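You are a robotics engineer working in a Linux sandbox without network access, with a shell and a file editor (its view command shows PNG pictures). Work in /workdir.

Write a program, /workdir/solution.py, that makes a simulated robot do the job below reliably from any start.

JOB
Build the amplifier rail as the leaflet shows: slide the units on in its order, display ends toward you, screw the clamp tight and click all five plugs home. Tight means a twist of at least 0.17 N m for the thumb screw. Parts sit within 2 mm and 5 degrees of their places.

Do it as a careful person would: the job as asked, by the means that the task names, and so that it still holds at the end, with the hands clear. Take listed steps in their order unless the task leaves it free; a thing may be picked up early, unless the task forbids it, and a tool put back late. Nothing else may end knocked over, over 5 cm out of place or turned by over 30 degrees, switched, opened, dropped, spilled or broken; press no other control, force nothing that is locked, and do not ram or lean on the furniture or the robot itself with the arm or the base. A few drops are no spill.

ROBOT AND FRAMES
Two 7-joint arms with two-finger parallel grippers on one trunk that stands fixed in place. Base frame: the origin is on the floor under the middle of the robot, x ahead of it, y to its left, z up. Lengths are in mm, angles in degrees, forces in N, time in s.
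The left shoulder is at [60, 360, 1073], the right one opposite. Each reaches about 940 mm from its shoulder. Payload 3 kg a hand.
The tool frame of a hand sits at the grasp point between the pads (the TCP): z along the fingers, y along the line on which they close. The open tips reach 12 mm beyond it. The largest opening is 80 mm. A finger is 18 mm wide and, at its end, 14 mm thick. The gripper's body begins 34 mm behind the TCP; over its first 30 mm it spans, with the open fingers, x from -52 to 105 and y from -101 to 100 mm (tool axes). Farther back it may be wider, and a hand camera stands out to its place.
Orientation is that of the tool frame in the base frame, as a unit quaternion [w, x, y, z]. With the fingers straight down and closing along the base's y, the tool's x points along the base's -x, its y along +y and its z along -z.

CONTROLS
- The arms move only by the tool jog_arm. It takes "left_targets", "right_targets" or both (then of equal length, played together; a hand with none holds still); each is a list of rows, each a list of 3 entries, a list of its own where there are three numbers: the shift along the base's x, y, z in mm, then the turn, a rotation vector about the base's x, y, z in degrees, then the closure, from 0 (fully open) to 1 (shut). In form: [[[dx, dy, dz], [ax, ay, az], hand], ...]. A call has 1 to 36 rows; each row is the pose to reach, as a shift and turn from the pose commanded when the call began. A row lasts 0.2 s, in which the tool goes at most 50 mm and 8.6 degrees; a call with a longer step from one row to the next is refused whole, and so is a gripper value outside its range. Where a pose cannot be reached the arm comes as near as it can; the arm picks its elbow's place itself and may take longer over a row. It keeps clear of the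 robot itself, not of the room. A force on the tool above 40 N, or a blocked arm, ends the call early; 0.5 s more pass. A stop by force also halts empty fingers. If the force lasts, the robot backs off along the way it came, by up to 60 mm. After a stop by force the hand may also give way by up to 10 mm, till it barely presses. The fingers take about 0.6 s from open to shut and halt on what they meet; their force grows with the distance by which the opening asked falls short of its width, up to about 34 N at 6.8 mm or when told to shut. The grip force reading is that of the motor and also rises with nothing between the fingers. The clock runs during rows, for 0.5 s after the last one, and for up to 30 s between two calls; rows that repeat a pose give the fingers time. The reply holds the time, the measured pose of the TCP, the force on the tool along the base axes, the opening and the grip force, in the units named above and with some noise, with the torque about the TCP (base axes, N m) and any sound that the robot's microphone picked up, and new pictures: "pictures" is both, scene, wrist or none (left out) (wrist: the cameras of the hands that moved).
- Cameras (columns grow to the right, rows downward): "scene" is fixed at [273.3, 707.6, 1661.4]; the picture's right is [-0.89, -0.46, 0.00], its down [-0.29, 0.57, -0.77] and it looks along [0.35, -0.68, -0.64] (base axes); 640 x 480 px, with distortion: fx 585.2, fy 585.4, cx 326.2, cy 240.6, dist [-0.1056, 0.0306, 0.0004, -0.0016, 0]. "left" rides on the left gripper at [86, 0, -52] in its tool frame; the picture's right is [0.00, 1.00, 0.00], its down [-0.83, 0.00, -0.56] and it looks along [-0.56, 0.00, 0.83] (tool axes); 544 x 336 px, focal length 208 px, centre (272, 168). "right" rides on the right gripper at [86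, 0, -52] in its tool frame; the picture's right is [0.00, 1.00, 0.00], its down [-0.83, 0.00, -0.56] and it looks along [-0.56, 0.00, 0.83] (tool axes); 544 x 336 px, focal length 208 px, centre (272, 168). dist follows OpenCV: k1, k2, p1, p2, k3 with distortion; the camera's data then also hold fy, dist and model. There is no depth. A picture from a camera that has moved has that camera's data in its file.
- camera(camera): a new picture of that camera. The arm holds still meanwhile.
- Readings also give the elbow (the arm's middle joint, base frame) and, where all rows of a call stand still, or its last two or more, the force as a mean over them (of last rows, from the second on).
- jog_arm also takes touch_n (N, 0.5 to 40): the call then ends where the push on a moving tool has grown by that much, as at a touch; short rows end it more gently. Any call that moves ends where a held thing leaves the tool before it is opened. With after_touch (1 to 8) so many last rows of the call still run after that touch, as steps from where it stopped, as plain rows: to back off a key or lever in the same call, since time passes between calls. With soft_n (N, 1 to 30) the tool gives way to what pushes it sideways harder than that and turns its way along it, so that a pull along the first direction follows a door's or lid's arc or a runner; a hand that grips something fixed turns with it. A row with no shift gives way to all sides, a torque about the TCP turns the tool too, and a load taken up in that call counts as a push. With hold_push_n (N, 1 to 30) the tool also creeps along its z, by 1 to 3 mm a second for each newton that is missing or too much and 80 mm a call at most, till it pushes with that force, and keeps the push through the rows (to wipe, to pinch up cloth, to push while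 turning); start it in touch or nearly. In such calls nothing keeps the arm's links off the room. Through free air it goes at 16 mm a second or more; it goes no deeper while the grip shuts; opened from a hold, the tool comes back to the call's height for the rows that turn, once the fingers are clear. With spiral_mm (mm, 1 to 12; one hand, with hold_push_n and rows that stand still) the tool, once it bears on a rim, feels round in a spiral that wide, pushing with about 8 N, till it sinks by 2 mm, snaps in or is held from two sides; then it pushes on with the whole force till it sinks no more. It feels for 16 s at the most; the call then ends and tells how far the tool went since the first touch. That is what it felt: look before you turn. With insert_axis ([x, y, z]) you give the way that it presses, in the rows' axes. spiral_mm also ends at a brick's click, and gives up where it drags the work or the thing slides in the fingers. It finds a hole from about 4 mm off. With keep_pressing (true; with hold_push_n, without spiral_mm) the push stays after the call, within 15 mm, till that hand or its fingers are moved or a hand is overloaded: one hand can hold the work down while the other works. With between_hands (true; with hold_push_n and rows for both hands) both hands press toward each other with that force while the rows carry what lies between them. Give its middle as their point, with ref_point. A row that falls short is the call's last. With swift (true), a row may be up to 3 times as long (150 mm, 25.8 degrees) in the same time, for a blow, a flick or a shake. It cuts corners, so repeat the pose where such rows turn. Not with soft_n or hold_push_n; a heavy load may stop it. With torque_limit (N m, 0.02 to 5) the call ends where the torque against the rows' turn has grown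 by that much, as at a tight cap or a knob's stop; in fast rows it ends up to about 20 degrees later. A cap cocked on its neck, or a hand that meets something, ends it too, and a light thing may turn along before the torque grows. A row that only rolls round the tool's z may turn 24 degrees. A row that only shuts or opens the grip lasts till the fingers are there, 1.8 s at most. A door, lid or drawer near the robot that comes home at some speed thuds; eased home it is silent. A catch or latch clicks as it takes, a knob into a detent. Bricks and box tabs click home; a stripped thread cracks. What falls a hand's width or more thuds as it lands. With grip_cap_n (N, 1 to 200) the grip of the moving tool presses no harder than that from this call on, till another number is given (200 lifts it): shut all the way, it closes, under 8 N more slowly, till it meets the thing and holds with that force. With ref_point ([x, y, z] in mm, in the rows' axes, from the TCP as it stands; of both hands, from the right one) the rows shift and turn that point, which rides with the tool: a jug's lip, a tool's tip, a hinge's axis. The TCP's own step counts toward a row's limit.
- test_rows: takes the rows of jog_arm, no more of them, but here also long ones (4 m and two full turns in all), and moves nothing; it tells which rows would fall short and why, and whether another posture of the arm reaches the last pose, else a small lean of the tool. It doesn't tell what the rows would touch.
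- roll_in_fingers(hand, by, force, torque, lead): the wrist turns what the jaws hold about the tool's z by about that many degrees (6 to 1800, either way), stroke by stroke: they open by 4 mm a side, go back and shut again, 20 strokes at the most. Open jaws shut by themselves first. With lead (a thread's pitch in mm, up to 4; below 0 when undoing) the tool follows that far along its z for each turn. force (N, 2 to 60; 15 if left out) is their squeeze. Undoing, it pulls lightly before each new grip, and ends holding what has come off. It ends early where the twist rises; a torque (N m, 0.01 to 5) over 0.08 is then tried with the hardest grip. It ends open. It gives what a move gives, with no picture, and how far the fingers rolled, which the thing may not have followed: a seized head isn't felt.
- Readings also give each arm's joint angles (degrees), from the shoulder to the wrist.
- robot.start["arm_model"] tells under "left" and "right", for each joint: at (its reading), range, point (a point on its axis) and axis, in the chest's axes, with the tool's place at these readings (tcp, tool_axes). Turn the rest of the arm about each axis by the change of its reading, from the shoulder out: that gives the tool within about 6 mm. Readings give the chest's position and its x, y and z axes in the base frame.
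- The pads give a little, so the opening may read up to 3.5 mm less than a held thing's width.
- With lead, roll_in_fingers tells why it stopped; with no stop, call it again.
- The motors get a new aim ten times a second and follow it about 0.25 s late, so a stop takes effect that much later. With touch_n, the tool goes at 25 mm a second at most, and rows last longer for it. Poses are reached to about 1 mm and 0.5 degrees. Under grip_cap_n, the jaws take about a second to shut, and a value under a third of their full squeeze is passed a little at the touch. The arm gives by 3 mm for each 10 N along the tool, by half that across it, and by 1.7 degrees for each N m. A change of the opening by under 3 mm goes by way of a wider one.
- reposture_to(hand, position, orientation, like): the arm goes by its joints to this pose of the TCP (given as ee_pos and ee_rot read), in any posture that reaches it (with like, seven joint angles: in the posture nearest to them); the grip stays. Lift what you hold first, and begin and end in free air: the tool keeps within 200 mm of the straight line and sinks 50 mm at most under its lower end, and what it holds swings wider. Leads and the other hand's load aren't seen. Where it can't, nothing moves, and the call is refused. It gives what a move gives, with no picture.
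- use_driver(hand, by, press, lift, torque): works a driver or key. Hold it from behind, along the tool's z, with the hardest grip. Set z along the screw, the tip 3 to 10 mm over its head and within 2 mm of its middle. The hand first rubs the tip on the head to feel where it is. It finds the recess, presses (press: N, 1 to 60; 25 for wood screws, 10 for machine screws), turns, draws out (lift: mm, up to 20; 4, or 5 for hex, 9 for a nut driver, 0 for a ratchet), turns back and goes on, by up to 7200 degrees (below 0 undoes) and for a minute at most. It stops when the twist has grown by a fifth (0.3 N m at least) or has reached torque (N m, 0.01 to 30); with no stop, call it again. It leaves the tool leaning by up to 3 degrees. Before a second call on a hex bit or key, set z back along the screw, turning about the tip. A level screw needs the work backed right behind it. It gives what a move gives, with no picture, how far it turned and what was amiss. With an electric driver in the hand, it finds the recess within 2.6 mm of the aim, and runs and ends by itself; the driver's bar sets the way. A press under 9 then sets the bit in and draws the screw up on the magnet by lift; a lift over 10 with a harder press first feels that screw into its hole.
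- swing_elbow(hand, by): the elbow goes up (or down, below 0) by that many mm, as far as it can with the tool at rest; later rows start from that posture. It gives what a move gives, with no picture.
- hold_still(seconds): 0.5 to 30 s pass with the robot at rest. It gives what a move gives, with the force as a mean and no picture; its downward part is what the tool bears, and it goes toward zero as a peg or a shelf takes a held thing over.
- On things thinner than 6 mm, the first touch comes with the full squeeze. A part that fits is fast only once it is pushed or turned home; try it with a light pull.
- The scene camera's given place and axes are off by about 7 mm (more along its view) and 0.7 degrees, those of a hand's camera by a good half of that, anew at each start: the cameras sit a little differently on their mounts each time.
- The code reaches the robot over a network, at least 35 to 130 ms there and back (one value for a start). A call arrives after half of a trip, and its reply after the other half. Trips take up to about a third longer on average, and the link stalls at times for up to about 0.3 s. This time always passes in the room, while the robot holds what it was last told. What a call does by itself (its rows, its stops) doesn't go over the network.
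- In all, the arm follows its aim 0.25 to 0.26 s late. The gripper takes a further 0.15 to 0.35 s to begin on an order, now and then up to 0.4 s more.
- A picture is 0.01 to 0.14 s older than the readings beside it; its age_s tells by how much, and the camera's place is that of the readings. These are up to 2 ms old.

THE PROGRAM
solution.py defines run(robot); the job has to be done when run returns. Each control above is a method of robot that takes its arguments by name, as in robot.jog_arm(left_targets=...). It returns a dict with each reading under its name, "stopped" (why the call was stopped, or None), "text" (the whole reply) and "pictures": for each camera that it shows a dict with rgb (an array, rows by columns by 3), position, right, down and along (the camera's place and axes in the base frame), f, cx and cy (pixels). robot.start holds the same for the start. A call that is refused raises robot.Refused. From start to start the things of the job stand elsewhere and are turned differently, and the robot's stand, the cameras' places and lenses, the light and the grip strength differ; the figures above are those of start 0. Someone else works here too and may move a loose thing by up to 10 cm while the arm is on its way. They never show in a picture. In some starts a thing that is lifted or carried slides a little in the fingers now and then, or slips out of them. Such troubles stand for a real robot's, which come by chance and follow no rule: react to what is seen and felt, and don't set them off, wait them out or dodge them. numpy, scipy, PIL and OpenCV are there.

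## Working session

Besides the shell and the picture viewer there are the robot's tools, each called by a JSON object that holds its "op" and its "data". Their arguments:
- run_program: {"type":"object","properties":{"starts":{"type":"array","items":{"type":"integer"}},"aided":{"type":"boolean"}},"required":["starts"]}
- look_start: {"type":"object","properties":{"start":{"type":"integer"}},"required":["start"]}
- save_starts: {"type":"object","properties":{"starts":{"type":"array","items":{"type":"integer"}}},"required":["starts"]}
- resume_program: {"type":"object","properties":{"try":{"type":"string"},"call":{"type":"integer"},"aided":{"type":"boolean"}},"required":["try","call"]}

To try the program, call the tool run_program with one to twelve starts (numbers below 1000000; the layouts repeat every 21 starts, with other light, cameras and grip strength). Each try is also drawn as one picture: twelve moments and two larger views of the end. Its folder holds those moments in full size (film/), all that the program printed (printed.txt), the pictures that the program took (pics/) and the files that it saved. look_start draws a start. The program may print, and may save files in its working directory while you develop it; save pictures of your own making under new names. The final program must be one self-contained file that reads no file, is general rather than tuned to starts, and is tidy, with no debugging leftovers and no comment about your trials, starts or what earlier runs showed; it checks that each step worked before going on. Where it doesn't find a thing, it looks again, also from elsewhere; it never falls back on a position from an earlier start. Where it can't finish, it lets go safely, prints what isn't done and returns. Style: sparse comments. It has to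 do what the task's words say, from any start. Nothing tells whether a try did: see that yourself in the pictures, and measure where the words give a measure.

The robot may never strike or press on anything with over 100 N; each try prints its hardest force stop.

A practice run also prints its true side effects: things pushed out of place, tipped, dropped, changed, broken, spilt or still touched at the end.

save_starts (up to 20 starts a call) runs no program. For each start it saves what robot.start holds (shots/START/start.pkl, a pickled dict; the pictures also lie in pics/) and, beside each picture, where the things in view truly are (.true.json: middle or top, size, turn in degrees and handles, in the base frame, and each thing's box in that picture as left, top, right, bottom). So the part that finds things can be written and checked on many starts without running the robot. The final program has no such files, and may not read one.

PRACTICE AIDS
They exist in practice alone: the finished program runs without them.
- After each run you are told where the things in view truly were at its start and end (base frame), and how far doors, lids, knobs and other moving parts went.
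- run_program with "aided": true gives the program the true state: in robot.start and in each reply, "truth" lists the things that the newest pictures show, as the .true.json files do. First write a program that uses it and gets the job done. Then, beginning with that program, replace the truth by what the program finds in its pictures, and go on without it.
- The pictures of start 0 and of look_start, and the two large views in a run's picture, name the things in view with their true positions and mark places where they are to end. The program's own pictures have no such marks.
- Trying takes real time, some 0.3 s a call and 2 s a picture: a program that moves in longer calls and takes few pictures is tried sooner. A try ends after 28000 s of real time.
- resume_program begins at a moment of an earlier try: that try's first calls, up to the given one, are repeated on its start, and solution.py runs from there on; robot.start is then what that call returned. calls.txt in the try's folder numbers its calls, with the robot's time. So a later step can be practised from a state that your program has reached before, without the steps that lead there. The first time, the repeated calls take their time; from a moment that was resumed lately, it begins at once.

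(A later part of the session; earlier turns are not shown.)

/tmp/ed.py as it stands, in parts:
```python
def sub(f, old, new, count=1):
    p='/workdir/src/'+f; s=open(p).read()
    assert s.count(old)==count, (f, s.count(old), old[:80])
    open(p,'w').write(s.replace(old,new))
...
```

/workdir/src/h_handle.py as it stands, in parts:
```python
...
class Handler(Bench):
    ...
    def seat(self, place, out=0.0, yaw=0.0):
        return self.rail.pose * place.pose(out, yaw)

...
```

```bash
cd /workdir; cat src/i_job.py; cat dev/hook.py; cat dev/lg.sh; cat build.sh
```

```text
# ---------------------------------------------------------------- the job

class Job(Handler):
    def __init__(self, robot):
        super().__init__(robot)
        self.started = None

    def offset(self, place, pose):
        return self.rail.pose.local(pose.p) - place.home

    def height(self, place):
        return self.offset(place, self.right.load_pose())[2]

    def align(self, views):
        """Fits the rail anew, with all that is on it, as the hand sees it from here."""
        held = [self.right.load] if self.right.load else []
        rail = Thing("rail", self.rail.shape, self.rail.pose, slack([1, 1, 0.01], [0.01, 0.01, 0.15]))
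        fit([rail], views, self.beside(self.rail) + held, (3, 2, 1.5, 1.5))
        if rail.support > 0.2:
            self.rail.pose = rail.pose
            self.mounted = self.assembly(PLACES[:len(self.mounted)])

    def seen_in(self, place, views):
        """The place's part, fitted where the pictures show it best along its way in."""
        shape, give = SHAPES[place.name], slack(0.5 + 3 * place.out, 1.5, self.rail.pose.R)
        poses = [self.seat(place, out) for out in np.arange(0, place.length + 0.5)]
        scores = looks(shape).score(np.array([p.R for p in poses]), np.array([p(shape.middle) for p in poses]), views, 1)
        parts = [Thing(place.name, shape, poses[i], give) for i in (round(place.released), 0, scores.argmax())]
        for part in parts:
            fit([part], views, self.fittings + self.mounted, (3, 2, 1.5, 1.5))
            rate(part, views)
        return max(parts, key=lambda part: part.quality + 0.1 * (part is parts[1] and not place.released))

    def confirm(self, place, out=0.0):
        """Looks whether the part that was just let go is in its place, or at most that far out; tells how far."""
        for again in (False, True):
            views = self.views_of(self.seat(place)(SHAPES[place.name].middle)) if again else [self.look(self.right)]
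            self.align(views)
            part = self.seen_in(place, views)
            offset = self.offset(place, part.pose)
            left = np.clip(offset @ place.out, -1.5, out)
            if part.quality > 0.6 and np.linalg.norm(offset - left * place.out) < 2:
                return max(left, 0.0)
        raise Trouble(f"the {place} is not in its place", part)

    def take(self, place):
        """Gets the part into the right hand, over its place or where it already is on its way in."""
        arm, part, self.started = self.right, self.started, None
        if part in self.loose:
            grip, yaw = self.ways_in(place)[0]
            grip = Grip(Pose(R=turn(Z, yaw)) * grip.pose, grip.width)
            self.hover(arm, part, grip, MARGINS[-1])
            self.grasp(arm, part, grip)
            return 0, False
        yaw = self.fetch(place)
        mouth, onward = self.way_in(place, yaw, arm.hold)
        self.travel(arm, mouth, 22, onward)
        self.check_ready(place, yaw)
        return yaw, True

    def check_ready(self, place, yaw):
        """Looks at the held part and the rail, and whether the part can go in as it is held; gives the picture."""
        arm = self.right
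        view = self.check_hold(arm)
        self.align([view])
        near = any(np.less(arm.hold.pose.apart(grip.pose), (7, 12)).all() for grip in mounting_grips(place.name))
        if not near or not arm.hold.fits(arm, self.seat(place, place.released, yaw), self.around(), -1.5):
            raise Trouble(f"the {place.name} has slid in the fingers")
        return view

    # units and clamp

    def set_on(self, place, yaw):
        arm = self.right
        for aside in (0, 0, 0.8, -0.8):
            mouth = self.seat(place, place.length, yaw).moved(aside * self.rail.pose.R[:, 1])
            arm.settle(mouth.moved(9 * Z) * arm.hold.pose)
            arm.move(arm.aim.moved(-13 * Z), mm=1, touch_n=3.5)
            if self.height(place) < 1.5:
                return arm.go(arm.aim.moved(0.3 * Z))
            arm.go(arm.aim.moved(8 * Z), mm=3)
            self.check_ready(place, yaw)
        raise Trouble(f"the {place.name} does not go onto the rail")

    def slide(self, place):
        arm, along = self.right, self.rail.pose.R[:, 0]
        for lift in (0, 0.7, -0.5, 0.3):
            left = self.offset(place, arm.load_pose())[0]
            if left < 7 or not arm.move(arm.aim.moved((6 - left) * along), mm=4, touch_n=10):
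                arm.move(arm.aim.moved(-12 * along), mm=0.5, touch_n=8)
            left = self.offset(place, arm.load_pose())[0]
            if not arm.holding() or self.height(place) > 3.5:
                raise Trouble(f"the {place.name} does not run on the rail")
            if left < 3.5:
                return
            arm.move(arm.aim.moved(5 * along), mm=1, touch_n=10)
            arm.move(arm.aim.moved(-5 * Z), mm=0.7, touch_n=4)
            arm.go(arm.aim.moved(lift * Z))
        arm.move(arm.aim.moved((place.length - left - 5) * along), mm=4, touch_n=12)
        raise Trouble(f"the {place.name} sticks on the rail")

    def slide_on(self, place):
        yaw, in_the_air = self.take(place)
        if in_the_air:
            self.set_on(place, yaw)
        self.slide(place)
        self.let_go(self.right)
        self.confirm(place)

    # screw and plugs

    def over_hole(self, place, yaw):
        """Holds the part just over its hole, as both are seen in one picture."""
        arm = self.right
        arm.settle(self.seat(place, place.length + (5 if place.name == "screw" else 13), yaw) * arm.hold.pose)
        view = self.check_ready(place, yaw)
        base = next(thing for thing in self.mounted if thing.name == place.base)
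        seen = Thing(base.name, base.shape, base.pose, slack([0.4, 0.7, 0.1], [0.1, 0.1, 0.4], base.pose.R))
        fit([seen], [view], self.beside(base) + [arm.load], (2, 1.5, 1.5))
        mouth = self.seat(place, place.length + 2, yaw)
        arm.settle(Pose([*seen.pose(place.home[1] * Y)[:2], mouth.p[2]], mouth.R) * arm.hold.pose)

    def lower_to(self, place, height, mm, force):
        self.right.move(self.right.aim.moved((height - self.height(place)) * Z), mm=mm, touch_n=force)

    def feel_in(self, force):
        self.right.move(self.right.aim, rest=2, hold_push_n=force, spiral_mm=3.5, insert_axis=[0, 0, -1])

    def resists(self):
        """Tells whether the held part stays put under a light pull."""
        arm, start = self.right, self.right.pose
        fast = arm.move(arm.aim.moved(4 * Z), mm=0.4, rest=1, touch_n=4) and arm.pose.p[2] < start.p[2] + 1.5
        arm.move(arm.aim.moved(-10 * Z), mm=0.7, touch_n=15)
        arm.go(arm.pose, rest=1)
        return bool(fast)

    def plug_in(self, place):
        arm, (yaw, in_the_air) = self.right, self.take(place)
        for attempt in range(3):
            arm.clicked = False
            if in_the_air or attempt:
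                self.over_hole(place, yaw)
                self.lower_to(place, 3, 0.7, 5)
            if self.height(place) > place.length - 1.2:
                self.feel_in(18)
            if not arm.clicked and self.height(place) < place.length - 1.2:
                self.lower_to(place, -9, 0.7, 23)
            arm.go(arm.pose, rest=1)
            home = self.height(place) < 4 and (arm.clicked or self.resists())
            if home or arm.move(arm.aim.moved((place.length + 4 - self.height(place)) * Z), mm=0.7, touch_n=6):
                if not home:
                    self.lower_to(place, -9, 0.7, 23)
                    arm.go(arm.pose, rest=1)
                self.let_go(arm)
                self.confirm(place)
                return
        raise Trouble(f"the {place} does not click home")

    def stand_screw(self, place):
        arm, (yaw, _) = self.right, self.take(place)
        for attempt in range(3):
            self.over_hole(place, yaw)
            if attempt:
                self.feel_in(6)
            self.lower_to(place, 3, 1, 3)
            if self.height(place) < place.length - 8:
                self.let_go(arm)
                return
            arm.go(arm.aim.moved(8 * Z), mm=2, touch_n=8)
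        raise Trouble("the screw does not go into the clamp")

    def screw_tight(self, place):
        arm, started, self.started = self.right, self.started, None
        if started in self.loose:
            self.loose.remove(started)
        else:
            self.stand_screw(place)

        def head(out, yaw=45):
            return Pose(self.seat(place, out + 56).p, pointing(arm.neutral(self.rail.middle) + yaw))

        def come_over(out):
            if max(arm.aim.apart(head(out + 35))) > 15:
                self.started = Thing("screw", SHAPES["screw"], self.seat(place, out))
                self.loose.append(self.started)
                self.travel(arm, head(out + 35), onward=[head(0), head(0, 55), head(0, -130)], opening=40)
                self.loose.remove(self.started)
                self.started = None

        come_over(place.released)
        left, slips = self.confirm(place, 12), 0
        for _ in range(9):
            come_over(left)
            arm.settle(head(left + 18))
            arm.go(arm.true(head(left)), mm=3, touch_n=5)
            tight = arm.roll(min(360 * left + 200, 1500), 0.28 if slips < 2 else 0.22, 1.0 if left > 0.5 else 0.01)
            arm.go(arm.aim.moved(35 * Z), head(left + 35), rest=1)
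            slips, left = slips + (left < 0.5), self.confirm(place, 12)
            if tight and left < 1.5:
                return
        raise Trouble("the screw does not get tight", Thing("screw", SHAPES["screw"], self.seat(place, left)))

    # the whole

    def recover(self, trouble):
        """Empties the hands and finds out where the part in question is now."""
        lost, place = [trouble.part] if trouble.part else [], self.todo[0]
        for arm in (self.left, self.right):
            start = arm.aim = arm.pose
            if arm.holding():
                if not arm.move(start.moved(25 * Z), mm=2, touch_n=6) and arm.holding():
                    self.put_away(arm)
                    continue
                arm.move(start, mm=2, touch_n=6)
            if arm.load:
                lost.append(self.let_go(arm))
        for part in lost:
            views = self.locate(part)
            if part.name == place.name and gap(part, self.lane, 40) < 40:
                inside = self.seen_in(place, views)
                rivals = [other for other in self.loose if other.name == part.name and gap(other, inside) < 0]
                if (rivals or part.name in self.missing()) and inside.quality > max([0.75] + [other.quality - 0.15 for other in rivals]):
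                    self.loose = [other for other in self.loose if other not in rivals] + [inside]
                    self.started = inside
            if part.name in self.missing():
                self.look_for(part.name)
            for other in self.loose:
                other.trusted |= other.name == part.name and np.linalg.norm(other.middle - part.middle) < 3

    def insist(self, step, tries):
        trouble = None
        for attempt in range(tries):
            try:
                if trouble and self.fittings[2:]:
                    self.recover(trouble)
                    if attempt % 4 == 0:
                        self.look_all_over(15)
                return step(attempt)
            except Trouble as error:
                print("Trying again:", error)
                trouble = error
        raise trouble

    def build(self):
        self.insist(lambda attempt: self.survey(15 * attempt), 3)
        while self.todo:
            place = self.todo[0]
            step = self.slide_on if place.name in SLIDERS else self.screw_tight if place.name == "screw" else self.plug_in
            self.insist(lambda _: step(place), 12)
            self.mounted += self.assembly([self.todo.pop(0)])

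    def leave(self):
        for arm in (self.left, self.right):
            with contextlib.suppress(Trouble):
                if arm.holding():
                    self.recover(Trouble(""))
            with contextlib.suppress(Trouble):
                if arm.load:
                    self.let_go(arm)
                self.travel(arm, arm.home)


def run(robot):
    job = Job(robot)
    try:
        job.build()
    except (Trouble, robot.Refused) as trouble:
        print("Gave up:", trouble)
    job.leave()
    print("Not done: " + ", ".join(map(str, job.todo)) if job.todo else "The rail is built.")


# ======== development hooks (not part of the final program)
import pickle, time, sys, traceback
np.set_printoptions(suppress=True, linewidth=170, precision=2)
TAG = ['']; COUNT = [0]; CLOCK = [0]; JOB = []; T0 = time.time(); LOGF = open('log.txt', 'w'); DEPTH = [0]
def log(*a):
    print('%6.0f' % CLOCK[0], '  ' * DEPTH[0], *a, file=LOGF, flush=True)
def loc(p):
    return JOB[0].rail.pose.local(p).round(1) if JOB and JOB[0].rail else np.round(p, 1)
def desc(t):
    if isinstance(t, Thing): return '%s@%s yaw%.0f tilt%.0f q%.2f/%.2f' % (t.name, loc(t.middle), heading(t.pose.R[:, 0 if abs(t.pose.R[2, 0]) < .9 else 2]), angle(t.pose.R[:, 2], Z), t.score, t.support)
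    if isinstance(t, Arm): return t.side
    if isinstance(t, Grip): return 'grip%s z%s w%.0f%s' % (t.pose.p.round(1), t.pose.R[:, 2].round(2), t.width, ' rough' * t.rough)
    if isinstance(t, Pose): return 'pose%s' % loc(t.p)
    if isinstance(t, View): return 'view'
    if isinstance(t, (list, tuple)): return '[' + ', '.join(desc(x) for x in t[:3]) + ']'
    return str(t)
def _look(self):
    shot = self.robot.camera(camera=self.side); picture = shot["pictures"][self.side]
    self.pose = camera_pose(picture) * self.lens.inv()
    p = {k: picture[k] for k in ('position', 'right', 'down', 'along', 'f', 'cx', 'cy')}
    j = JOB[0]; dump = lambda ts: [(t.name, t.pose.p, t.pose.R) for t in ts]
    p.update(png=cv2.imencode('.png', picture['rgb'])[1], name=TAG[0], hand=self.side, tcp=self.pose.p, R=self.pose.R, truth=shot.get('truth'), opening=self.opening, mount=self.mount.copy(), elbow=self.elbow, joints=self.joints,
             fittings=dump(j.fittings), mounted=dump(j.mounted), loose=dump(j.loose), load=dump([self.load.at(self.load_pose())] if self.load else []))
    with open('shots.pk', 'ab') as f: pickle.dump(p, f)
    if TAG[0] not in ('survey', 'find_rail'): log('pic', COUNT[0])
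    COUNT[0] += 1
    return View(picture, self.mount, self.pose, self.opening)
Arm.look = _look
_take = Arm.take
def take(self, reply):
    out = _take(self, reply); CLOCK[0] = reply.get('clock', 0)
    extra = [l for l in reply['text'].split('\n') if l.startswith(('stopped', 'heard', 'fingers', 'went', 'felt')) or not l.startswith(('left_', 'right_', 'chest', 'clock', 'truth', 'hardest', 'stops so')) and 'joints allow' not in l]
    if JOB and extra: log('>', self.side[0], loc(self.pose.p), 'load', loc(self.load_pose().p) if self.load else '', 'F', self.force, 'w', self.opening, 'elbow', loc(self.elbow)[0], '|', ' '.join(extra)[:260])
    return out
Arm.take = take
def trace(cls, name, after=None):
    f = getattr(cls, name)
    def g(self, *a, **k):
        old, t0 = TAG[0], time.process_time(); TAG[0] = name
        log(name, *[desc(x) for x in a if not (name == 'plan_shift' and isinstance(x, list))]); DEPTH[0] += 1
        try:
            r = f(self, *a, **k)
            if r is not None or after: log('=', desc(r), after(self, *a) if after else '', '%.0fs' % (time.process_time() - t0))
            return r
        except Trouble as e:
            log('!!', e); raise
        finally:
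            TAG[0] = old; DEPTH[0] -= 1
    setattr(cls, name, g)
stock = lambda s, *a: '\n' + '\n'.join('           ' + desc(t) for t in s.things[:3] + s.loose) + ' missing %s mounts %s %s' % (s.missing(), s.right.mount, s.left.mount)
for n in ('slide_on', 'screw_tight', 'plug_in', 'set_on', 'slide', 'hover', 'stand_screw', 'recover', 'plan_shift', 'put_down', 'put_away', 'look_for', 'feel_in', 'resists', 'seen_in', 'survey', 'views_of', 'blockers', 'confirm'): trace(Job, n)
trace(Job, 'take_stock', stock); trace(Arm, 'tuck', lambda s, *a: 'elbow %s' % loc(s.elbow))
trace(Job, 'grasp', lambda s, arm, *a: 'w %.1f F %s' % (arm.opening, arm.force))
trace(Job, 'check_hold', lambda s, arm: '%s %s w %.1f' % (desc(arm.load), desc(arm.hold), arm.opening))
trace(Job, 'align', lambda s, *a: '%s %.2f' % (s.rail.pose.p, heading(s.rail.pose.R[:, 0])))
trace(Job, 'over_hole', lambda s, *a: 'load %s' % loc(s.right.load_pose().p))
_rate = rate
def rate(thing, views):
    q = _rate(thing, views)
    if TAG[0] == 'hover': log('seen', desc(thing))
    return q
_init = Job.__init__
def init(self, robot):
    _init(self, robot); JOB[:] = [self]
Job.__init__ = init
_run = run
def run(robot):
    try: _run(robot)
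    except Exception: print(traceback.format_exc()[-500:]); log(traceback.format_exc())
    print('sim %.0f s, real %.0f s, cpu %.0f s, %d pics' % (CLOCK[0], time.time() - T0, time.process_time(), COUNT[0]))
_move = Arm.move
def move(self, *poses, **k):
    q = self.joints; far = poses[-1].apart(self.aim)
    if far[0] > 60 or far[1] > 20:
        for p in self.steps(poses): q = self.follow(q, p)
    r = _move(self, *poses, **k)
    if (far[0] > 60 or far[1] > 20) and not r and np.linalg.norm(self.chain(q)[1][3] - self.elbow) > 20: log('ELBOW', self.side, 'predicted', self.chain(q)[1][3].round(), 'is', self.elbow, q.round(), self.joints.round())
    return r
Arm.move = move
#!/bin/bash
# lg.sh run start [from to]
f=/workdir/runs/$(printf %03d $1)_start$2/log.txt
sed -n "${3:-1},${4:-\$}p" $f | sed -e 's/; the commanded pose is now the measured one//; s/ (the readings are from after the stop)//; s/ (right hand)//; s/ (left hand)//; s/stopped: stopped/stopped/; s/the force on the tool changed by as much as was asked.*/touch/; s/  */ /g; s/\[ /[/g; s/ \]/]/g' | grep -v "stops so far: [0-9]*$" | sed "s,hardest press.*stops so far: [0-9]*,," | grep -v '^ *[0-9]* align' | grep -v '^ *[0-9]* check_hold' | cut -c1-${W:-190}
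#!/bin/bash
# build.sh [extra files...] -> solution.py
cd /workdir; cat src/[a-z]_*.py "$@" > solution.py; python -m py_compile solution.py && wc -l solution.py
```

```bash
cd /workdir; dev/lg.sh 30 36 | grep -n -B14 -A8 '!!' | head -80; for s in 74 79 34 36 38 40 20 33; do echo == $s; dev/lg.sh 30 $s | grep -E 'rolled|rose|torque' | cut -c1-260 | head -5; done
```

```text
20- white plug@[52.4 -146. 12.] yaw-136 tilt0 q0.68/0.67
21- white plug@[-15.1 66.7 5.] yaw16 tilt90 q0.67/0.64
22- white plug@[-21.8 87.1 12.] yaw-159 tilt0 q0.61/0.62 missing [] mounts [-0.24 0.48 1.83 0.2 -0.3 -0.31] [2.2 -0.09 6.48 -0.03 0.13 -0.17] 47s
23- 65 slide_on gateway on the rail
24- 65 plan_shift white plug@[-15.1 66.7 5.] yaw16 tilt90 q0.67/0.64 3
25- 65 = [right, grip[8.3 -0. 16.] z[-1. -0. -0.] w18, pose[-153.2 -147.9 5.]] 0s
26- 65 hover right white plug@[-15.1 66.7 5.] yaw16 tilt90 q0.67/0.64 grip[8.3 -0. 16.] z[-1. -0. -0.] w18 3
27- 105 pic 16
28- 105 seen white plug@[-15. 67. 5.] yaw15 tilt90 q0.69/0.73
29- 105 = [white plug@[-15. 67. 5.] yaw15 tilt90 q0.69/0.73, view] 1s
30- 105 views_of [792.02 -72.24 745.] 2
31- 108 pic 17
32- 112 pic 18
33- 112 = [view, view] 1s
34: 112 !! the white plug may lie the other way round
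35- 112 recover the white plug may lie the other way round
36- 112 slide_on gateway on the rail
37- 112 plan_shift white plug@[-15. 67. 5.] yaw15 tilt90 q0.67/0.64 3
38- 112 = [right, grip[-8.3 0. 16.] z[1. -0. -0.] w18, pose[-153.2 -147.9 5.]] 0s
39- 112 hover right white plug@[-15. 67. 5.] yaw15 tilt90 q0.67/0.64 grip[-8.3 0. 16.] z[1. -0. -0.] w18 3
40- 119 pic 19
41- 119 seen white plug@[-14.5 67. 5.] yaw15 tilt90 q0.71/0.79
42- 119 = [white plug@[-14.5 67. 5.] yaw15 tilt90 q0.71/0.79, view] 0s
--
50- 143 = [right, grip[0. 0. 19.] z[-0. -0. -1.] w10, pose[360. -135. 0.]] 0s
51- 143 hover right white plug@[101.3 -121.9 12.] yaw100 tilt0 q0.64/0.62 grip[0. 0. 19.] z[-0. -0. -1.] w10 3
52- 151 pic 21
53- 151 seen white plug@[101. -122.1 12.] yaw99 tilt0 q0.58/0.70
54- 151 = [white plug@[101. -122.1 12.] yaw99 tilt0 q0.58/0.70, view] 1s
55- 151 grasp right white plug@[101. -122.1 12.] yaw99 tilt0 q0.64/0.62 grip[0. 0. 19.] z[-0. -0. -1.] w10
56- 160 = None w 9.6 F [0.7 -0.6 0.1] 0s
57- 161 put_down right pose[360. -135. 0.]
58- 169 pic 22
59- 169 = view white plug@[359.1 -134.9 39.9] yaw-60 tilt1 q0.64/0.57 grip[0.3 1.2 19.4] z[-0. 0.02 -1.] w10 w 9.6 1s
60- 174 > r [360.1 -133.9 20.1] load [360.4 -135.2 0.7] F [0.8 -0.5 -0.5] w 9.6 elbow 293.3 | stopped in row 9: touch
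61- 178 hover right gateway@[398.7 -6.8 18.1] yaw103 tilt0 q0.58/0.67 grip[0. 0. 27.] z[0. 0. -1.] w72 3
62- 189 pic 23
63- 189 seen gateway@[399.2 -6.5 18.1] yaw104 tilt0 q0.02/0.08
64: 189 !! the gateway is not where it was
65: 189 !! the gateway is not where it was
66- 189 recover the gateway is not where it was
67- 189 views_of [718.38 -485.96 758.1]
68- 191 pic 24
69- 195 pic 25
70- 199 pic 26
71- 199 = [view, view, view] 1s
72- 199 take_stock [view, view, view] [[568.38 868.38]
73- [-635.96 -335.96]]
--
303- 824 hover right white plug@[-22.1 86.6 12.] yaw-159 tilt0 q0.61/0.62 grip[-5. 0. 24.7] z[-0.17 0. -0.98] w18 3
304- 830 pic 60
305- 830 seen white plug@[-22. 86.8 12.] yaw-160 tilt0 q0.71/0.70
306- 830 = [white plug@[-22. 86.8 12.] yaw-160 tilt0 q0.71/0.70, view] 1s
307- 830 grasp right white plug@[-22. 86.8 12.] yaw-160 tilt0 q0.61/0.62 grip[-5. 0. 24.7] z[-0.17 0. -0.98] w18
308- 839 = None w 17.3 F [0.2 -0.2 0.6] 0s
309- 846 pic 61
310- 846 = view white plug@[66.2 23. 85.1] yaw-90 tilt0 q0.61/0.60 grip[-4.6 0.2 24.2] z[-0.18 -0. -0.98] w18 w 17.3 1s
311- 846 = None [725.61 -87.41 740.] -90.05 0s
312- 846 over_hole white plug in the teal amplifier 0
313- 850 pic 62
314- 850 = view white plug@[66.2 23.8 76.2] yaw-90 tilt1 q0.61/0.62 grip[-4.6 0.3 24.1] z[-0.18 -0. -0.98] w18 w 17.3 1s
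315- 850 = None [725.35 -87.19 740.] -90.03 0s
316- 853 > r [61.3 23.2 76.] load [66.1 23. 51.9] F [-0.4 -0.2 -0.6] w 17.3 elbow 253.3 | stopped in row 4: touch
317: 853 !! stopped in row 4: touch
318: 853 !! stopped in row 4: touch
319- 853 recover stopped in row 4: touch
320- 856 put_away right
321- 866 > r [146.6 -147.7 24.5] load [150.5 -150.4 0.4] F [-0.5 0.5 0.2] w 17.3 elbow 273.5 | stopped in row 8: touch
322- 869 plug_in white plug in the teal amplifier
323- 869 hover right white plug@[52.6 -146.3 12.] yaw-136 tilt0 q0.68/0.67 grip[-5. 0. 23.3] z[0. 0. -1.] w18 3
324- 874 pic 63
325- 874 seen white plug@[52.5 -146.1 12.] yaw-137 tilt0 q0.49/0.64
326- 874 = [white plug@[52.5 -146.1 12.] yaw-137 tilt0 q0.49/0.64, view] 0s
== 74
 742 > r [93.2 0.5 74.1] load F [0.3 -0.3 0.2] w 35.4 elbow 101.1 | fingers rolled: 1120.0 strokes: 7
 831 > r [93.6 0.8 70.4] load F [-0.8 -0.4 -1.2] w 36.3 elbow 153.3 | fingers rolled: 1072.0 strokes: 8 stopped: the twist at the wrist rose to the torque asked for
 852 > r [93.5 0.5 70.6] load F [-0.4 -0.5 0.9] w 35.4 elbow 210.7 | fingers rolled: 2.0 strokes: 2 stopped: the twist at the wrist rose to the torque asked for
 871 > r [93.5 0.6 70.4] load F [0.5 0.2 -0.8] w 35.4 elbow 216.4 | fingers rolled: 2.0 strokes: 2 stopped: the twist at the wrist rose to the torque asked for
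 890 > r [94.8 0.9 70.8] load F [-0.4 -0.3 0.2] w 35.4 elbow 214.4 | fingers rolled: 2.0 strokes: 2 stopped: the twist at the wrist rose to the torque asked for
== 79
 782 > r [93.3 -0.6 71.9] load F [0.1 0.2 0.6] w 36.6 elbow 136.5 | fingers rolled: 1120.0 strokes: 7
 871 > r [93.1 -0.9 69.] load F [1.3 -0.5 0.1] w 35.7 elbow 200.0 | fingers rolled: 1061.0 strokes: 8 stopped: the twist at the wrist rose to the torque asked for
== 34
 866 > r [93.7 0. 73.2] load F [1.4 -0.8 -0.6] w 35.9 elbow 102.1 | fingers rolled: 1120.0 strokes: 7
 956 > r [93.9 -0.1 70.] load F [0.1 0.7 -0.1] w 35.8 elbow 166.4 | fingers rolled: 1046.0 strokes: 8 stopped: the twist at the wrist rose to the torque asked for
== 36
 730 > r [93.8 -0.4 72.3] load F [0.1 0.1 -0.3] w 35.8 elbow 136.2 | fingers rolled: 1120.0 strokes: 7
 820 > r [94. -0.8 68.9] load F [0.6 -0.1 0.6] w 35.5 elbow 204.6 | fingers rolled: 1062.0 strokes: 8 stopped: the twist at the wrist rose to the torque asked for
== 38
 728 > r [93.6 0.2 71.2] load F [1.1 0.1 0.2] w 36.2 elbow 180.3 | fingers rolled: 1110.0 strokes: 7
 819 > r [94.1 0.5 68.8] load F [-0.1 0.3 0.2] w 36.9 elbow 222.5 | fingers rolled: 1061.0 strokes: 8 stopped: the twist at the wrist rose to the torque asked for
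== 40
 773 > r [92.7 -0.3 72.4] load F [-0.8 -0.8 -0.1] w 36.8 elbow 98.6 | fingers rolled: 1120.0 strokes: 7
 861 > r [93. -0.4 68.] load F [-0.3 0. 0.] w 36.5 elbow 168.8 | fingers rolled: 1046.0 strokes: 8 stopped: the twist at the wrist rose to the torque asked for
== 20
 743 > r [93.2 0.4 72.9] load F [0.2 0.7 0.2] w 37.1 elbow 135.6 | fingers rolled: 1120.0 strokes: 7
 832 > r [93.6 0.7 70.2] load F [0.2 -0.1 0.4] w 35.4 elbow 201.3 | fingers rolled: 1062.0 strokes: 8 stopped: the twist at the wrist rose to the torque asked for
== 33
 732 > r [93.4 0.5 72.7] load F [-0.2 0.3 -0.4] w 36.8 elbow 144.7 | fingers rolled: 1110.0 strokes: 7
 820 > r [93.8 0.7 68.7] load F [0.7 -0.7 0.3] w 36.2 elbow 189.7 | fingers rolled: 1062.0 strokes: 8 stopped: the twist at the wrist rose to the torque asked for
```

```bash
cd /workdir; for s in 74 79 34 36 38 40 20 33; do echo == $s; cat runs/030_start$s/printed.txt; ls runs/030_start$s; done | head -120
```

```text
== 74
Trying again: stopped in row 9 (right hand): the held thing left the tool; the commanded pose is now the measured one
Trying again: stopped in row 2 (left hand): the held thing left the tool; the commanded pose is now the measured one
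The rail is built.
sim 1194 s, real 1513 s, cpu 177 s, 86 pics
calls.txt
film
film.png
log.txt
pics
printed.txt
shots.pk
solution.py
== 79
Trying again: the gateway is not where it was
Trying again: stopped in row 12 (right hand): the held thing left the tool; the commanded pose is now the measured one
Trying again: the white plug is not where it was
The rail is built.
sim 1293 s, real 1646 s, cpu 165 s, 97 pics
calls.txt
film
film.png
log.txt
pics
printed.txt
shots.pk
solution.py
== 34
Trying again: the screw is not where it was
The rail is built.
sim 1183 s, real 1459 s, cpu 146 s, 83 pics
calls.txt
film
film.png
log.txt
pics
printed.txt
shots.pk
solution.py
== 36
Trying again: the white plug may lie the other way round
Trying again: the gateway is not where it was
Trying again: stopped in row 4 (right hand): the force on the tool changed by as much as was asked; the commanded pose now lies on the row's line, as far along as the tool got
The rail is built.
sim 1156 s, real 1468 s, cpu 154 s, 87 pics
calls.txt
film
film.png
log.txt
pics
printed.txt
shots.pk
solution.py
== 38
Trying again: the green plug may lie the other way round
Trying again: the screw is not where it was
The rail is built.
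sim 1081 s, real 1398 s, cpu 145 s, 83 pics
calls.txt
film
film.png
log.txt
pics
printed.txt
shots.pk
solution.py
== 40
Trying again: the green plug may lie the other way round
The rail is built.
sim 1136 s, real 1468 s, cpu 162 s, 82 pics
calls.txt
film
film.png
log.txt
pics
printed.txt
shots.pk
solution.py
== 20
Trying again: stopped in row 8 (right hand): the held thing left the tool; the commanded pose is now the measured one
The rail is built.
sim 1099 s, real 1411 s, cpu 154 s, 79 pics
calls.txt
film
film.png
log.txt
pics
printed.txt
shots.pk
solution.py
== 33
Trying again: stopped in row 7 (right hand): the held thing left the tool; the commanded pose is now the measured one
The rail is built.
sim 1081 s, real 1366 s, cpu 137 s, 79 pics
calls.txt
film
film.png
log.txt
pics
printed.txt
shots.pk
solution.py
```

```bash
cd /workdir; dev/lg.sh 30 74 | grep -n -E 'confirm|seen_in|^ *[0-9]+ +=.*(screw|gateway|clamp|amplifier|end unit|plug)@|rolled|slide' | sed -n 1,200p | cut -c1-170 | grep -v hover | tail -120
```

```text
21: 63 slide_on gateway on the rail
27: 101 = [white plug@[27.4 -40.2 18.] yaw127 tilt0 q0.38/0.51, view] 1s
32: 115 = view white plug@[-210.5 -133.6 41.3] yaw180 tilt1 q0.67/0.52 grip[0.5 3.9 17.9] z[0. 0.02 -1.] w10 w 10.2 0s
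39: 133 = [screw@[-62.9 -138.2 8.8] yaw-55 tilt79 q0.40/0.49, view] 0s
44: 152 = view screw@[-45.9 -152.8 33.1] yaw140 tilt72 q0.61/0.52 grip[-7.9 0.6 52.8] z[0.95 0. -0.31] w24 w 22.4 1s
53: 175 = [white plug@[-94.1 -25.8 12.] yaw-143 tilt0 q0.34/0.41, view] 0s
86: 224 = [gateway@[218.4 -141.6 18.1] yaw85 tilt0 q0.61/0.54, view] 0s
116: 251 seen_in gateway on the rail [view, view, view]
117: 251 = gateway@[13.6 0.4 33.1] yaw-90 tilt1 q0.03/0.13 0s
118: 251 slide_on gateway on the rail
122: 264 = [gateway@[214.1 -135.9 18.1] yaw88 tilt0 q0.63/0.53, view] 1s
126: 283 = view gateway@[144.8 -1. 55.8] yaw-90 tilt0 q0.47/0.65 grip[-1.2 -0.6 27.] z[-0.01 0. -1.] w72 w 71.7 1s
130: 291 slide gateway on the rail
132: 306 confirm gateway on the rail
135: 306 seen_in gateway on the rail [view]
136: 306 = gateway@[12. -0.4 33.3] yaw-90 tilt0 q0.36/0.65 0s
138: 306 slide_on blue amplifier on the rail
142: 315 = [blue amplifier@[127.4 -162.3 18.8] yaw127 tilt0 q0.92/0.56, view] 1s
146: 332 = view blue amplifier@[144.5 -0.9 56.2] yaw-90 tilt1 q0.92/0.69 grip[4.7 -0.7 26.] z[-0.02 0.01 -1.] w72 w 71.7 0s
150: 339 slide blue amplifier on the rail
151: 354 confirm blue amplifier on the rail
154: 354 seen_in blue amplifier on the rail [view]
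155: 354 = blue amplifier@[29.5 0.2 33.7] yaw-90 tilt0 q0.88/0.70 0s
157: 354 slide_on red amplifier on the rail
163: 364 = [red amplifier@[438.2 -50.5 18.8] yaw-96 tilt0 q0.91/0.70, view] 1s
167: 380 = view red amplifier@[147.4 -0.2 55.5] yaw-90 tilt1 q0.80/0.71 grip[6.2 -0.7 26.1] z[-0.02 0. -1.] w72 w 71.5 1s
171: 388 slide red amplifier on the rail
173: 402 confirm red amplifier on the rail
176: 402 seen_in red amplifier on the rail [view]
177: 402 = red amplifier@[41.3 0.3 33.7] yaw-90 tilt0 q0.92/0.69 0s
179: 402 slide_on yellow amplifier on the rail
183: 410 = [yellow amplifier@[352.9 -51.6 18.8] yaw51 tilt0 q0.91/0.56, view] 1s
187: 427 = view yellow amplifier@[145.2 1.3 56.] yaw-90 tilt1 q0.71/0.67 grip[6.2 0.3 27.] z[0.03 0.01 -1.] w72 w 71.3 1s
191: 435 slide yellow amplifier on the rail
193: 449 confirm yellow amplifier on the rail
196: 449 seen_in yellow amplifier on the rail [view]
197: 449 = yellow amplifier@[55.7 -0.3 34.] yaw-90 tilt1 q0.52/0.61 0s
199: 449 slide_on teal amplifier on the rail
205: 457 = [teal amplifier@[415.2 59.5 18.8] yaw81 tilt0 q0.83/0.51, view] 1s
210: 470 = view teal amplifier@[419. 13.8 49.3] yaw120 tilt0 q0.80/0.50 grip[0.2 -0.6 19.5] z[0. 0. -1.] w12 w 11.4 0s
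215: 486 = [teal amplifier@[423.1 13.8 18.8] yaw120 tilt0 q0.87/0.58, view] 0s
219: 504 = view teal amplifier@[146.3 -0.5 54.3] yaw-90 tilt1 q0.00/0.66 grip[4.6 -0.5 25.4] z[-0.01 -0. -1.] w72 w 71.6 1s
223: 512 slide teal amplifier on the rail
224: 526 confirm teal amplifier on the rail
227: 526 seen_in teal amplifier on the rail [view]
228: 526 = teal amplifier@[65.6 -0.3 33.9] yaw-90 tilt0 q0.87/0.69 0s
230: 526 slide_on end unit on the rail
234: 533 = [end unit@[238.4 0. 18.] yaw9 tilt0 q0.82/0.63, view] 0s
238: 550 = view end unit@[146.2 0.5 53.8] yaw-90 tilt0 q0.67/0.59 grip[4.4 -0.3 26.6] z[-0.01 -0. -1.] w72 w 71.6 1s
242: 557 slide end unit on the rail
244: 570 confirm end unit on the rail
247: 570 seen_in end unit on the rail [view]
248: 570 = end unit@[77.2 -0.1 32.8] yaw-91 tilt0 q0.65/0.73 0s
250: 570 slide_on clamp on the rail
254: 583 = [clamp@[327.2 -166.2 10.] yaw-123 tilt0 q0.69/0.46, view] 1s
258: 604 = view clamp@[147.4 0.1 46.2] yaw90 tilt0 q0.77/0.64 grip[-4.1 0.2 16.4] z[0. 0. -1.] w50 w 49.5 1s
262: 611 slide clamp on the rail
263: 623 confirm clamp on the rail
266: 623 seen_in clamp on the rail [view]
267: 623 = clamp@[92.7 0.3 25.3] yaw-90 tilt0 q0.57/0.51 0s
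276: 636 = [screw@[-43.3 -146.7 8.8] yaw143 tilt79 q0.64/0.60, view] 1s
280: 651 = view screw@[93.1 0.9 85.2] yaw-120 tilt2 q0.00/0.55 grip[-3.9 -0.5 51.1] z[0.59 -0. -0.8] w23 w 22.4 1s
284: 655 = view screw@[93.3 0. 69.3] yaw-120 tilt2 q0.00/0.58 grip[-3.9 -0.5 50.2] z[0.62 -0. -0.79] w23 w 22.4 1s
288: 669 confirm screw in the clamp 12
291: 669 seen_in screw in the clamp [view]
292: 669 = screw@[93.6 0.3 49.] yaw-90 tilt0 q0.65/0.61 0s
294: 742 > r [93.2 0.5 74.1] load F [0.3 -0.3 0.2] w 35.4 elbow 101.1 | fingers rolled: 1120.0 strokes: 7
295: 749 confirm screw in the clamp 12
298: 749 seen_in screw in the clamp [view]
299: 749 = screw@[93.3 0.2 45.2] yaw-90 tilt0 q0.68/0.65 0s
301: 831 > r [93.6 0.8 70.4] load F [-0.8 -0.4 -1.2] w 36.3 elbow 153.3 | fingers rolled: 1072.0 strokes: 8 stopped: the twist at the wrist rose to the torque asked for
302: 836 confirm screw in the clamp 12
305: 836 seen_in screw in the clamp [view]
306: 836 = screw@[93.5 0.2 43.1] yaw-90 tilt0 q0.70/0.69 0s
308: 852 > r [93.5 0.5 70.6] load F [-0.4 -0.5 0.9] w 35.4 elbow 210.7 | fingers rolled: 2.0 strokes: 2 stopped: the twist at the wrist rose to the torque asked for
309: 853 confirm screw in the clamp 12
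312: 853 seen_in screw in the clamp [view]
313: 853 = screw@[93.5 0.3 43.4] yaw-90 tilt0 q0.72/0.66 0s
315: 871 > r [93.5 0.6 70.4] load F [0.5 0.2 -0.8] w 35.4 elbow 216.4 | fingers rolled: 2.0 strokes: 2 stopped: the twist at the wrist rose to the torque asked for
316: 872 confirm screw in the clamp 12
319: 872 seen_in screw in the clamp [view]
320: 872 = screw@[93.5 0.2 43.2] yaw-90 tilt0 q0.69/0.72 0s
322: 890 > r [94.8 0.9 70.8] load F [-0.4 -0.3 0.2] w 35.4 elbow 214.4 | fingers rolled: 2.0 strokes: 2 stopped: the twist at the wrist rose to the torque asked for
323: 891 confirm screw in the clamp 12
326: 891 seen_in screw in the clamp [view]
327: 891 = screw@[93.5 0.3 43.] yaw-90 tilt0 q0.71/0.71 0s
333: 898 = [white plug@[27.5 -102.1 12.] yaw-173 tilt0 q0.61/0.50, view] 1s
337: 914 = view white plug@[66.2 23.9 85.5] yaw-90 tilt1 q0.60/0.46 grip[-5.6 -0.6 20.9] z[-0.01 0. -1.] w18 w 16.9 1s
341: 915 = view white plug@[66.4 22.1 75.8] yaw-90 tilt1 q0.60/0.47 grip[-5.6 -0.6 20.6] z[0.01 0. -1.] w18 w 16.9 1s
347: 930 confirm white plug in the teal amplifier
350: 930 seen_in white plug in the teal amplifier [view]
351: 930 = white plug@[66.8 23.7 55.8] yaw-89 tilt1 q0.59/0.51 0s
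357: 940 = [white plug@[-125. -115.8 12.] yaw107 tilt0 q0.65/0.52, view] 1s
361: 959 = view white plug@[54.8 23.5 85.6] yaw-90 tilt3 q0.69/0.48 grip[-6. -0.6 22.5] z[-0.05 -0. -1.] w18 w 17.4 1s
365: 963 = view white plug@[55.1 23.1 75.1] yaw-90 tilt2 q0.69/0.47 grip[-6.1 -0.7 22.4] z[-0.01 -0. -1.] w18 w 17.4 1s
369: 980 confirm white plug in the yellow amplifier
372: 980 seen_in white plug in the yellow amplifier [view]
373: 980 = white plug@[54.6 23.3 55.4] yaw-89 tilt1 q0.32/0.61 0s
379: 987 = [white plug@[331.7 58.6 12.] yaw-119 tilt0 q0.57/0.61, view] 1s
383: 1004 = view white plug@[41.9 24.5 85.7] yaw-90 tilt0 q0.56/0.52 grip[-4.6 -0.6 22.7] z[-0.18 0. -0.98] w18 w 17.3 1s
387: 1008 = view white plug@[42.1 23.8 76.] yaw-90 tilt1 q0.56/0.55 grip[-4.6 -0.7 22.6] z[-0.17 0. -0.98] w18 w 17.3 1s
393: 1022 confirm white plug in the red amplifier
396: 1022 seen_in white plug in the red amplifier [view]
397: 1022 = white plug@[42.6 23.2 55.3] yaw-90 tilt1 q0.28/0.56 0s
403: 1030 = [white plug@[-207.5 -134.4 12.] yaw179 tilt0 q0.62/0.51, view] 1s
407: 1046 = view white plug@[30.6 22.7 86.1] yaw-90 tilt1 q0.00/0.52 grip[-5. -0.5 22.6] z[-0.02 0. -1.] w18 w 17.0 1s
411: 1050 = view white plug@[30.5 22.5 75.] yaw-90 tilt0 q0.00/0.45 grip[-5. -0.6 22.7] z[-0.03 0. -1.] w18 w 17.0 1s
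417: 1065 confirm white plug in the blue amplifier
420: 1065 seen_in white plug in the blue amplifier [view]
421: 1065 = white plug@[30.5 23.3 54.7] yaw-90 tilt1 q0.43/0.67 0s
429: 1076 = [green plug@[-272.6 31. 12.] yaw-50 tilt0 q0.83/0.70, view] 1s
455: 1119 = [green plug@[-226.6 -86.5 6.] yaw-0 tilt90 q0.82/0.66, view] 0s
460: 1134 = view green plug@[-128.1 39.9 65.9] yaw180 tilt0 q0.82/0.72 grip[15.3 -0.1 14.9] z[-0.82 0. -0.58] w24 w 23.0 1s
465: 1155 = [green plug@[-131.2 39.5 38.] yaw180 tilt0 q0.66/0.54, view] 1s
469: 1171 = view green plug@[11.2 23.6 84.7] yaw-90 tilt0 q0.00/0.51 grip[-6.1 -0.5 23.2] z[-0.01 0. -1.] w24 w 23.4 1s
473: 1175 = view green plug@[12.2 22.5 76.4] yaw-90 tilt1 q0.00/0.51 grip[-6.1 -0.6 23.1] z[0.02 -0. -1.] w24 w 23.4 1s
479: 1190 confirm green plug in the gateway
482: 1190 seen_in green plug in the gateway [view]
483: 1190 = green plug@[11.9 23.1 55.] yaw-90 tilt1 q0.60/0.66 0s
```

```bash
cd /workdir/dev; cp -r ../src /tmp/src_ctx9a; python - <<'E'
from ed import sub
sub('i_job.py', "if tight and left < 1.5:", "if tight and left < 2.7:")
sub('i_job.py', "mouth = self.seat(place, place.length + 2, yaw)\n", "mouth = self.seat(place, place.length + 3, yaw)\n")
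E
cd ..; cat dev/ed.py; diff -r /tmp/src_ctx9a src; ./build.sh dev/hook.py
```

```text
def sub(f, old, new, count=1):
    p='/workdir/src/'+f; s=open(p).read()
    assert s.count(old)==count, (f, s.count(old), old[:80])
    open(p,'w').write(s.replace(old,new))
def between(f, start, end, new):
    p='/workdir/src/'+f; s=open(p).read()
    assert s.count(start)==1, (f, s.count(start), start)
    i=s.index(start); j=s.index(end,i) if end else len(s)
    open(p,'w').write(s[:i]+new+s[j:])
diff -r /tmp/src_ctx9a/i_job.py src/i_job.py
122c122
<         mouth = self.seat(place, place.length + 2, yaw)
---
>         mouth = self.seat(place, place.length + 3, yaw)
201c201
<             if tight and left < 1.5:
---
>             if tight and left < 2.7:
2074 solution.py
```

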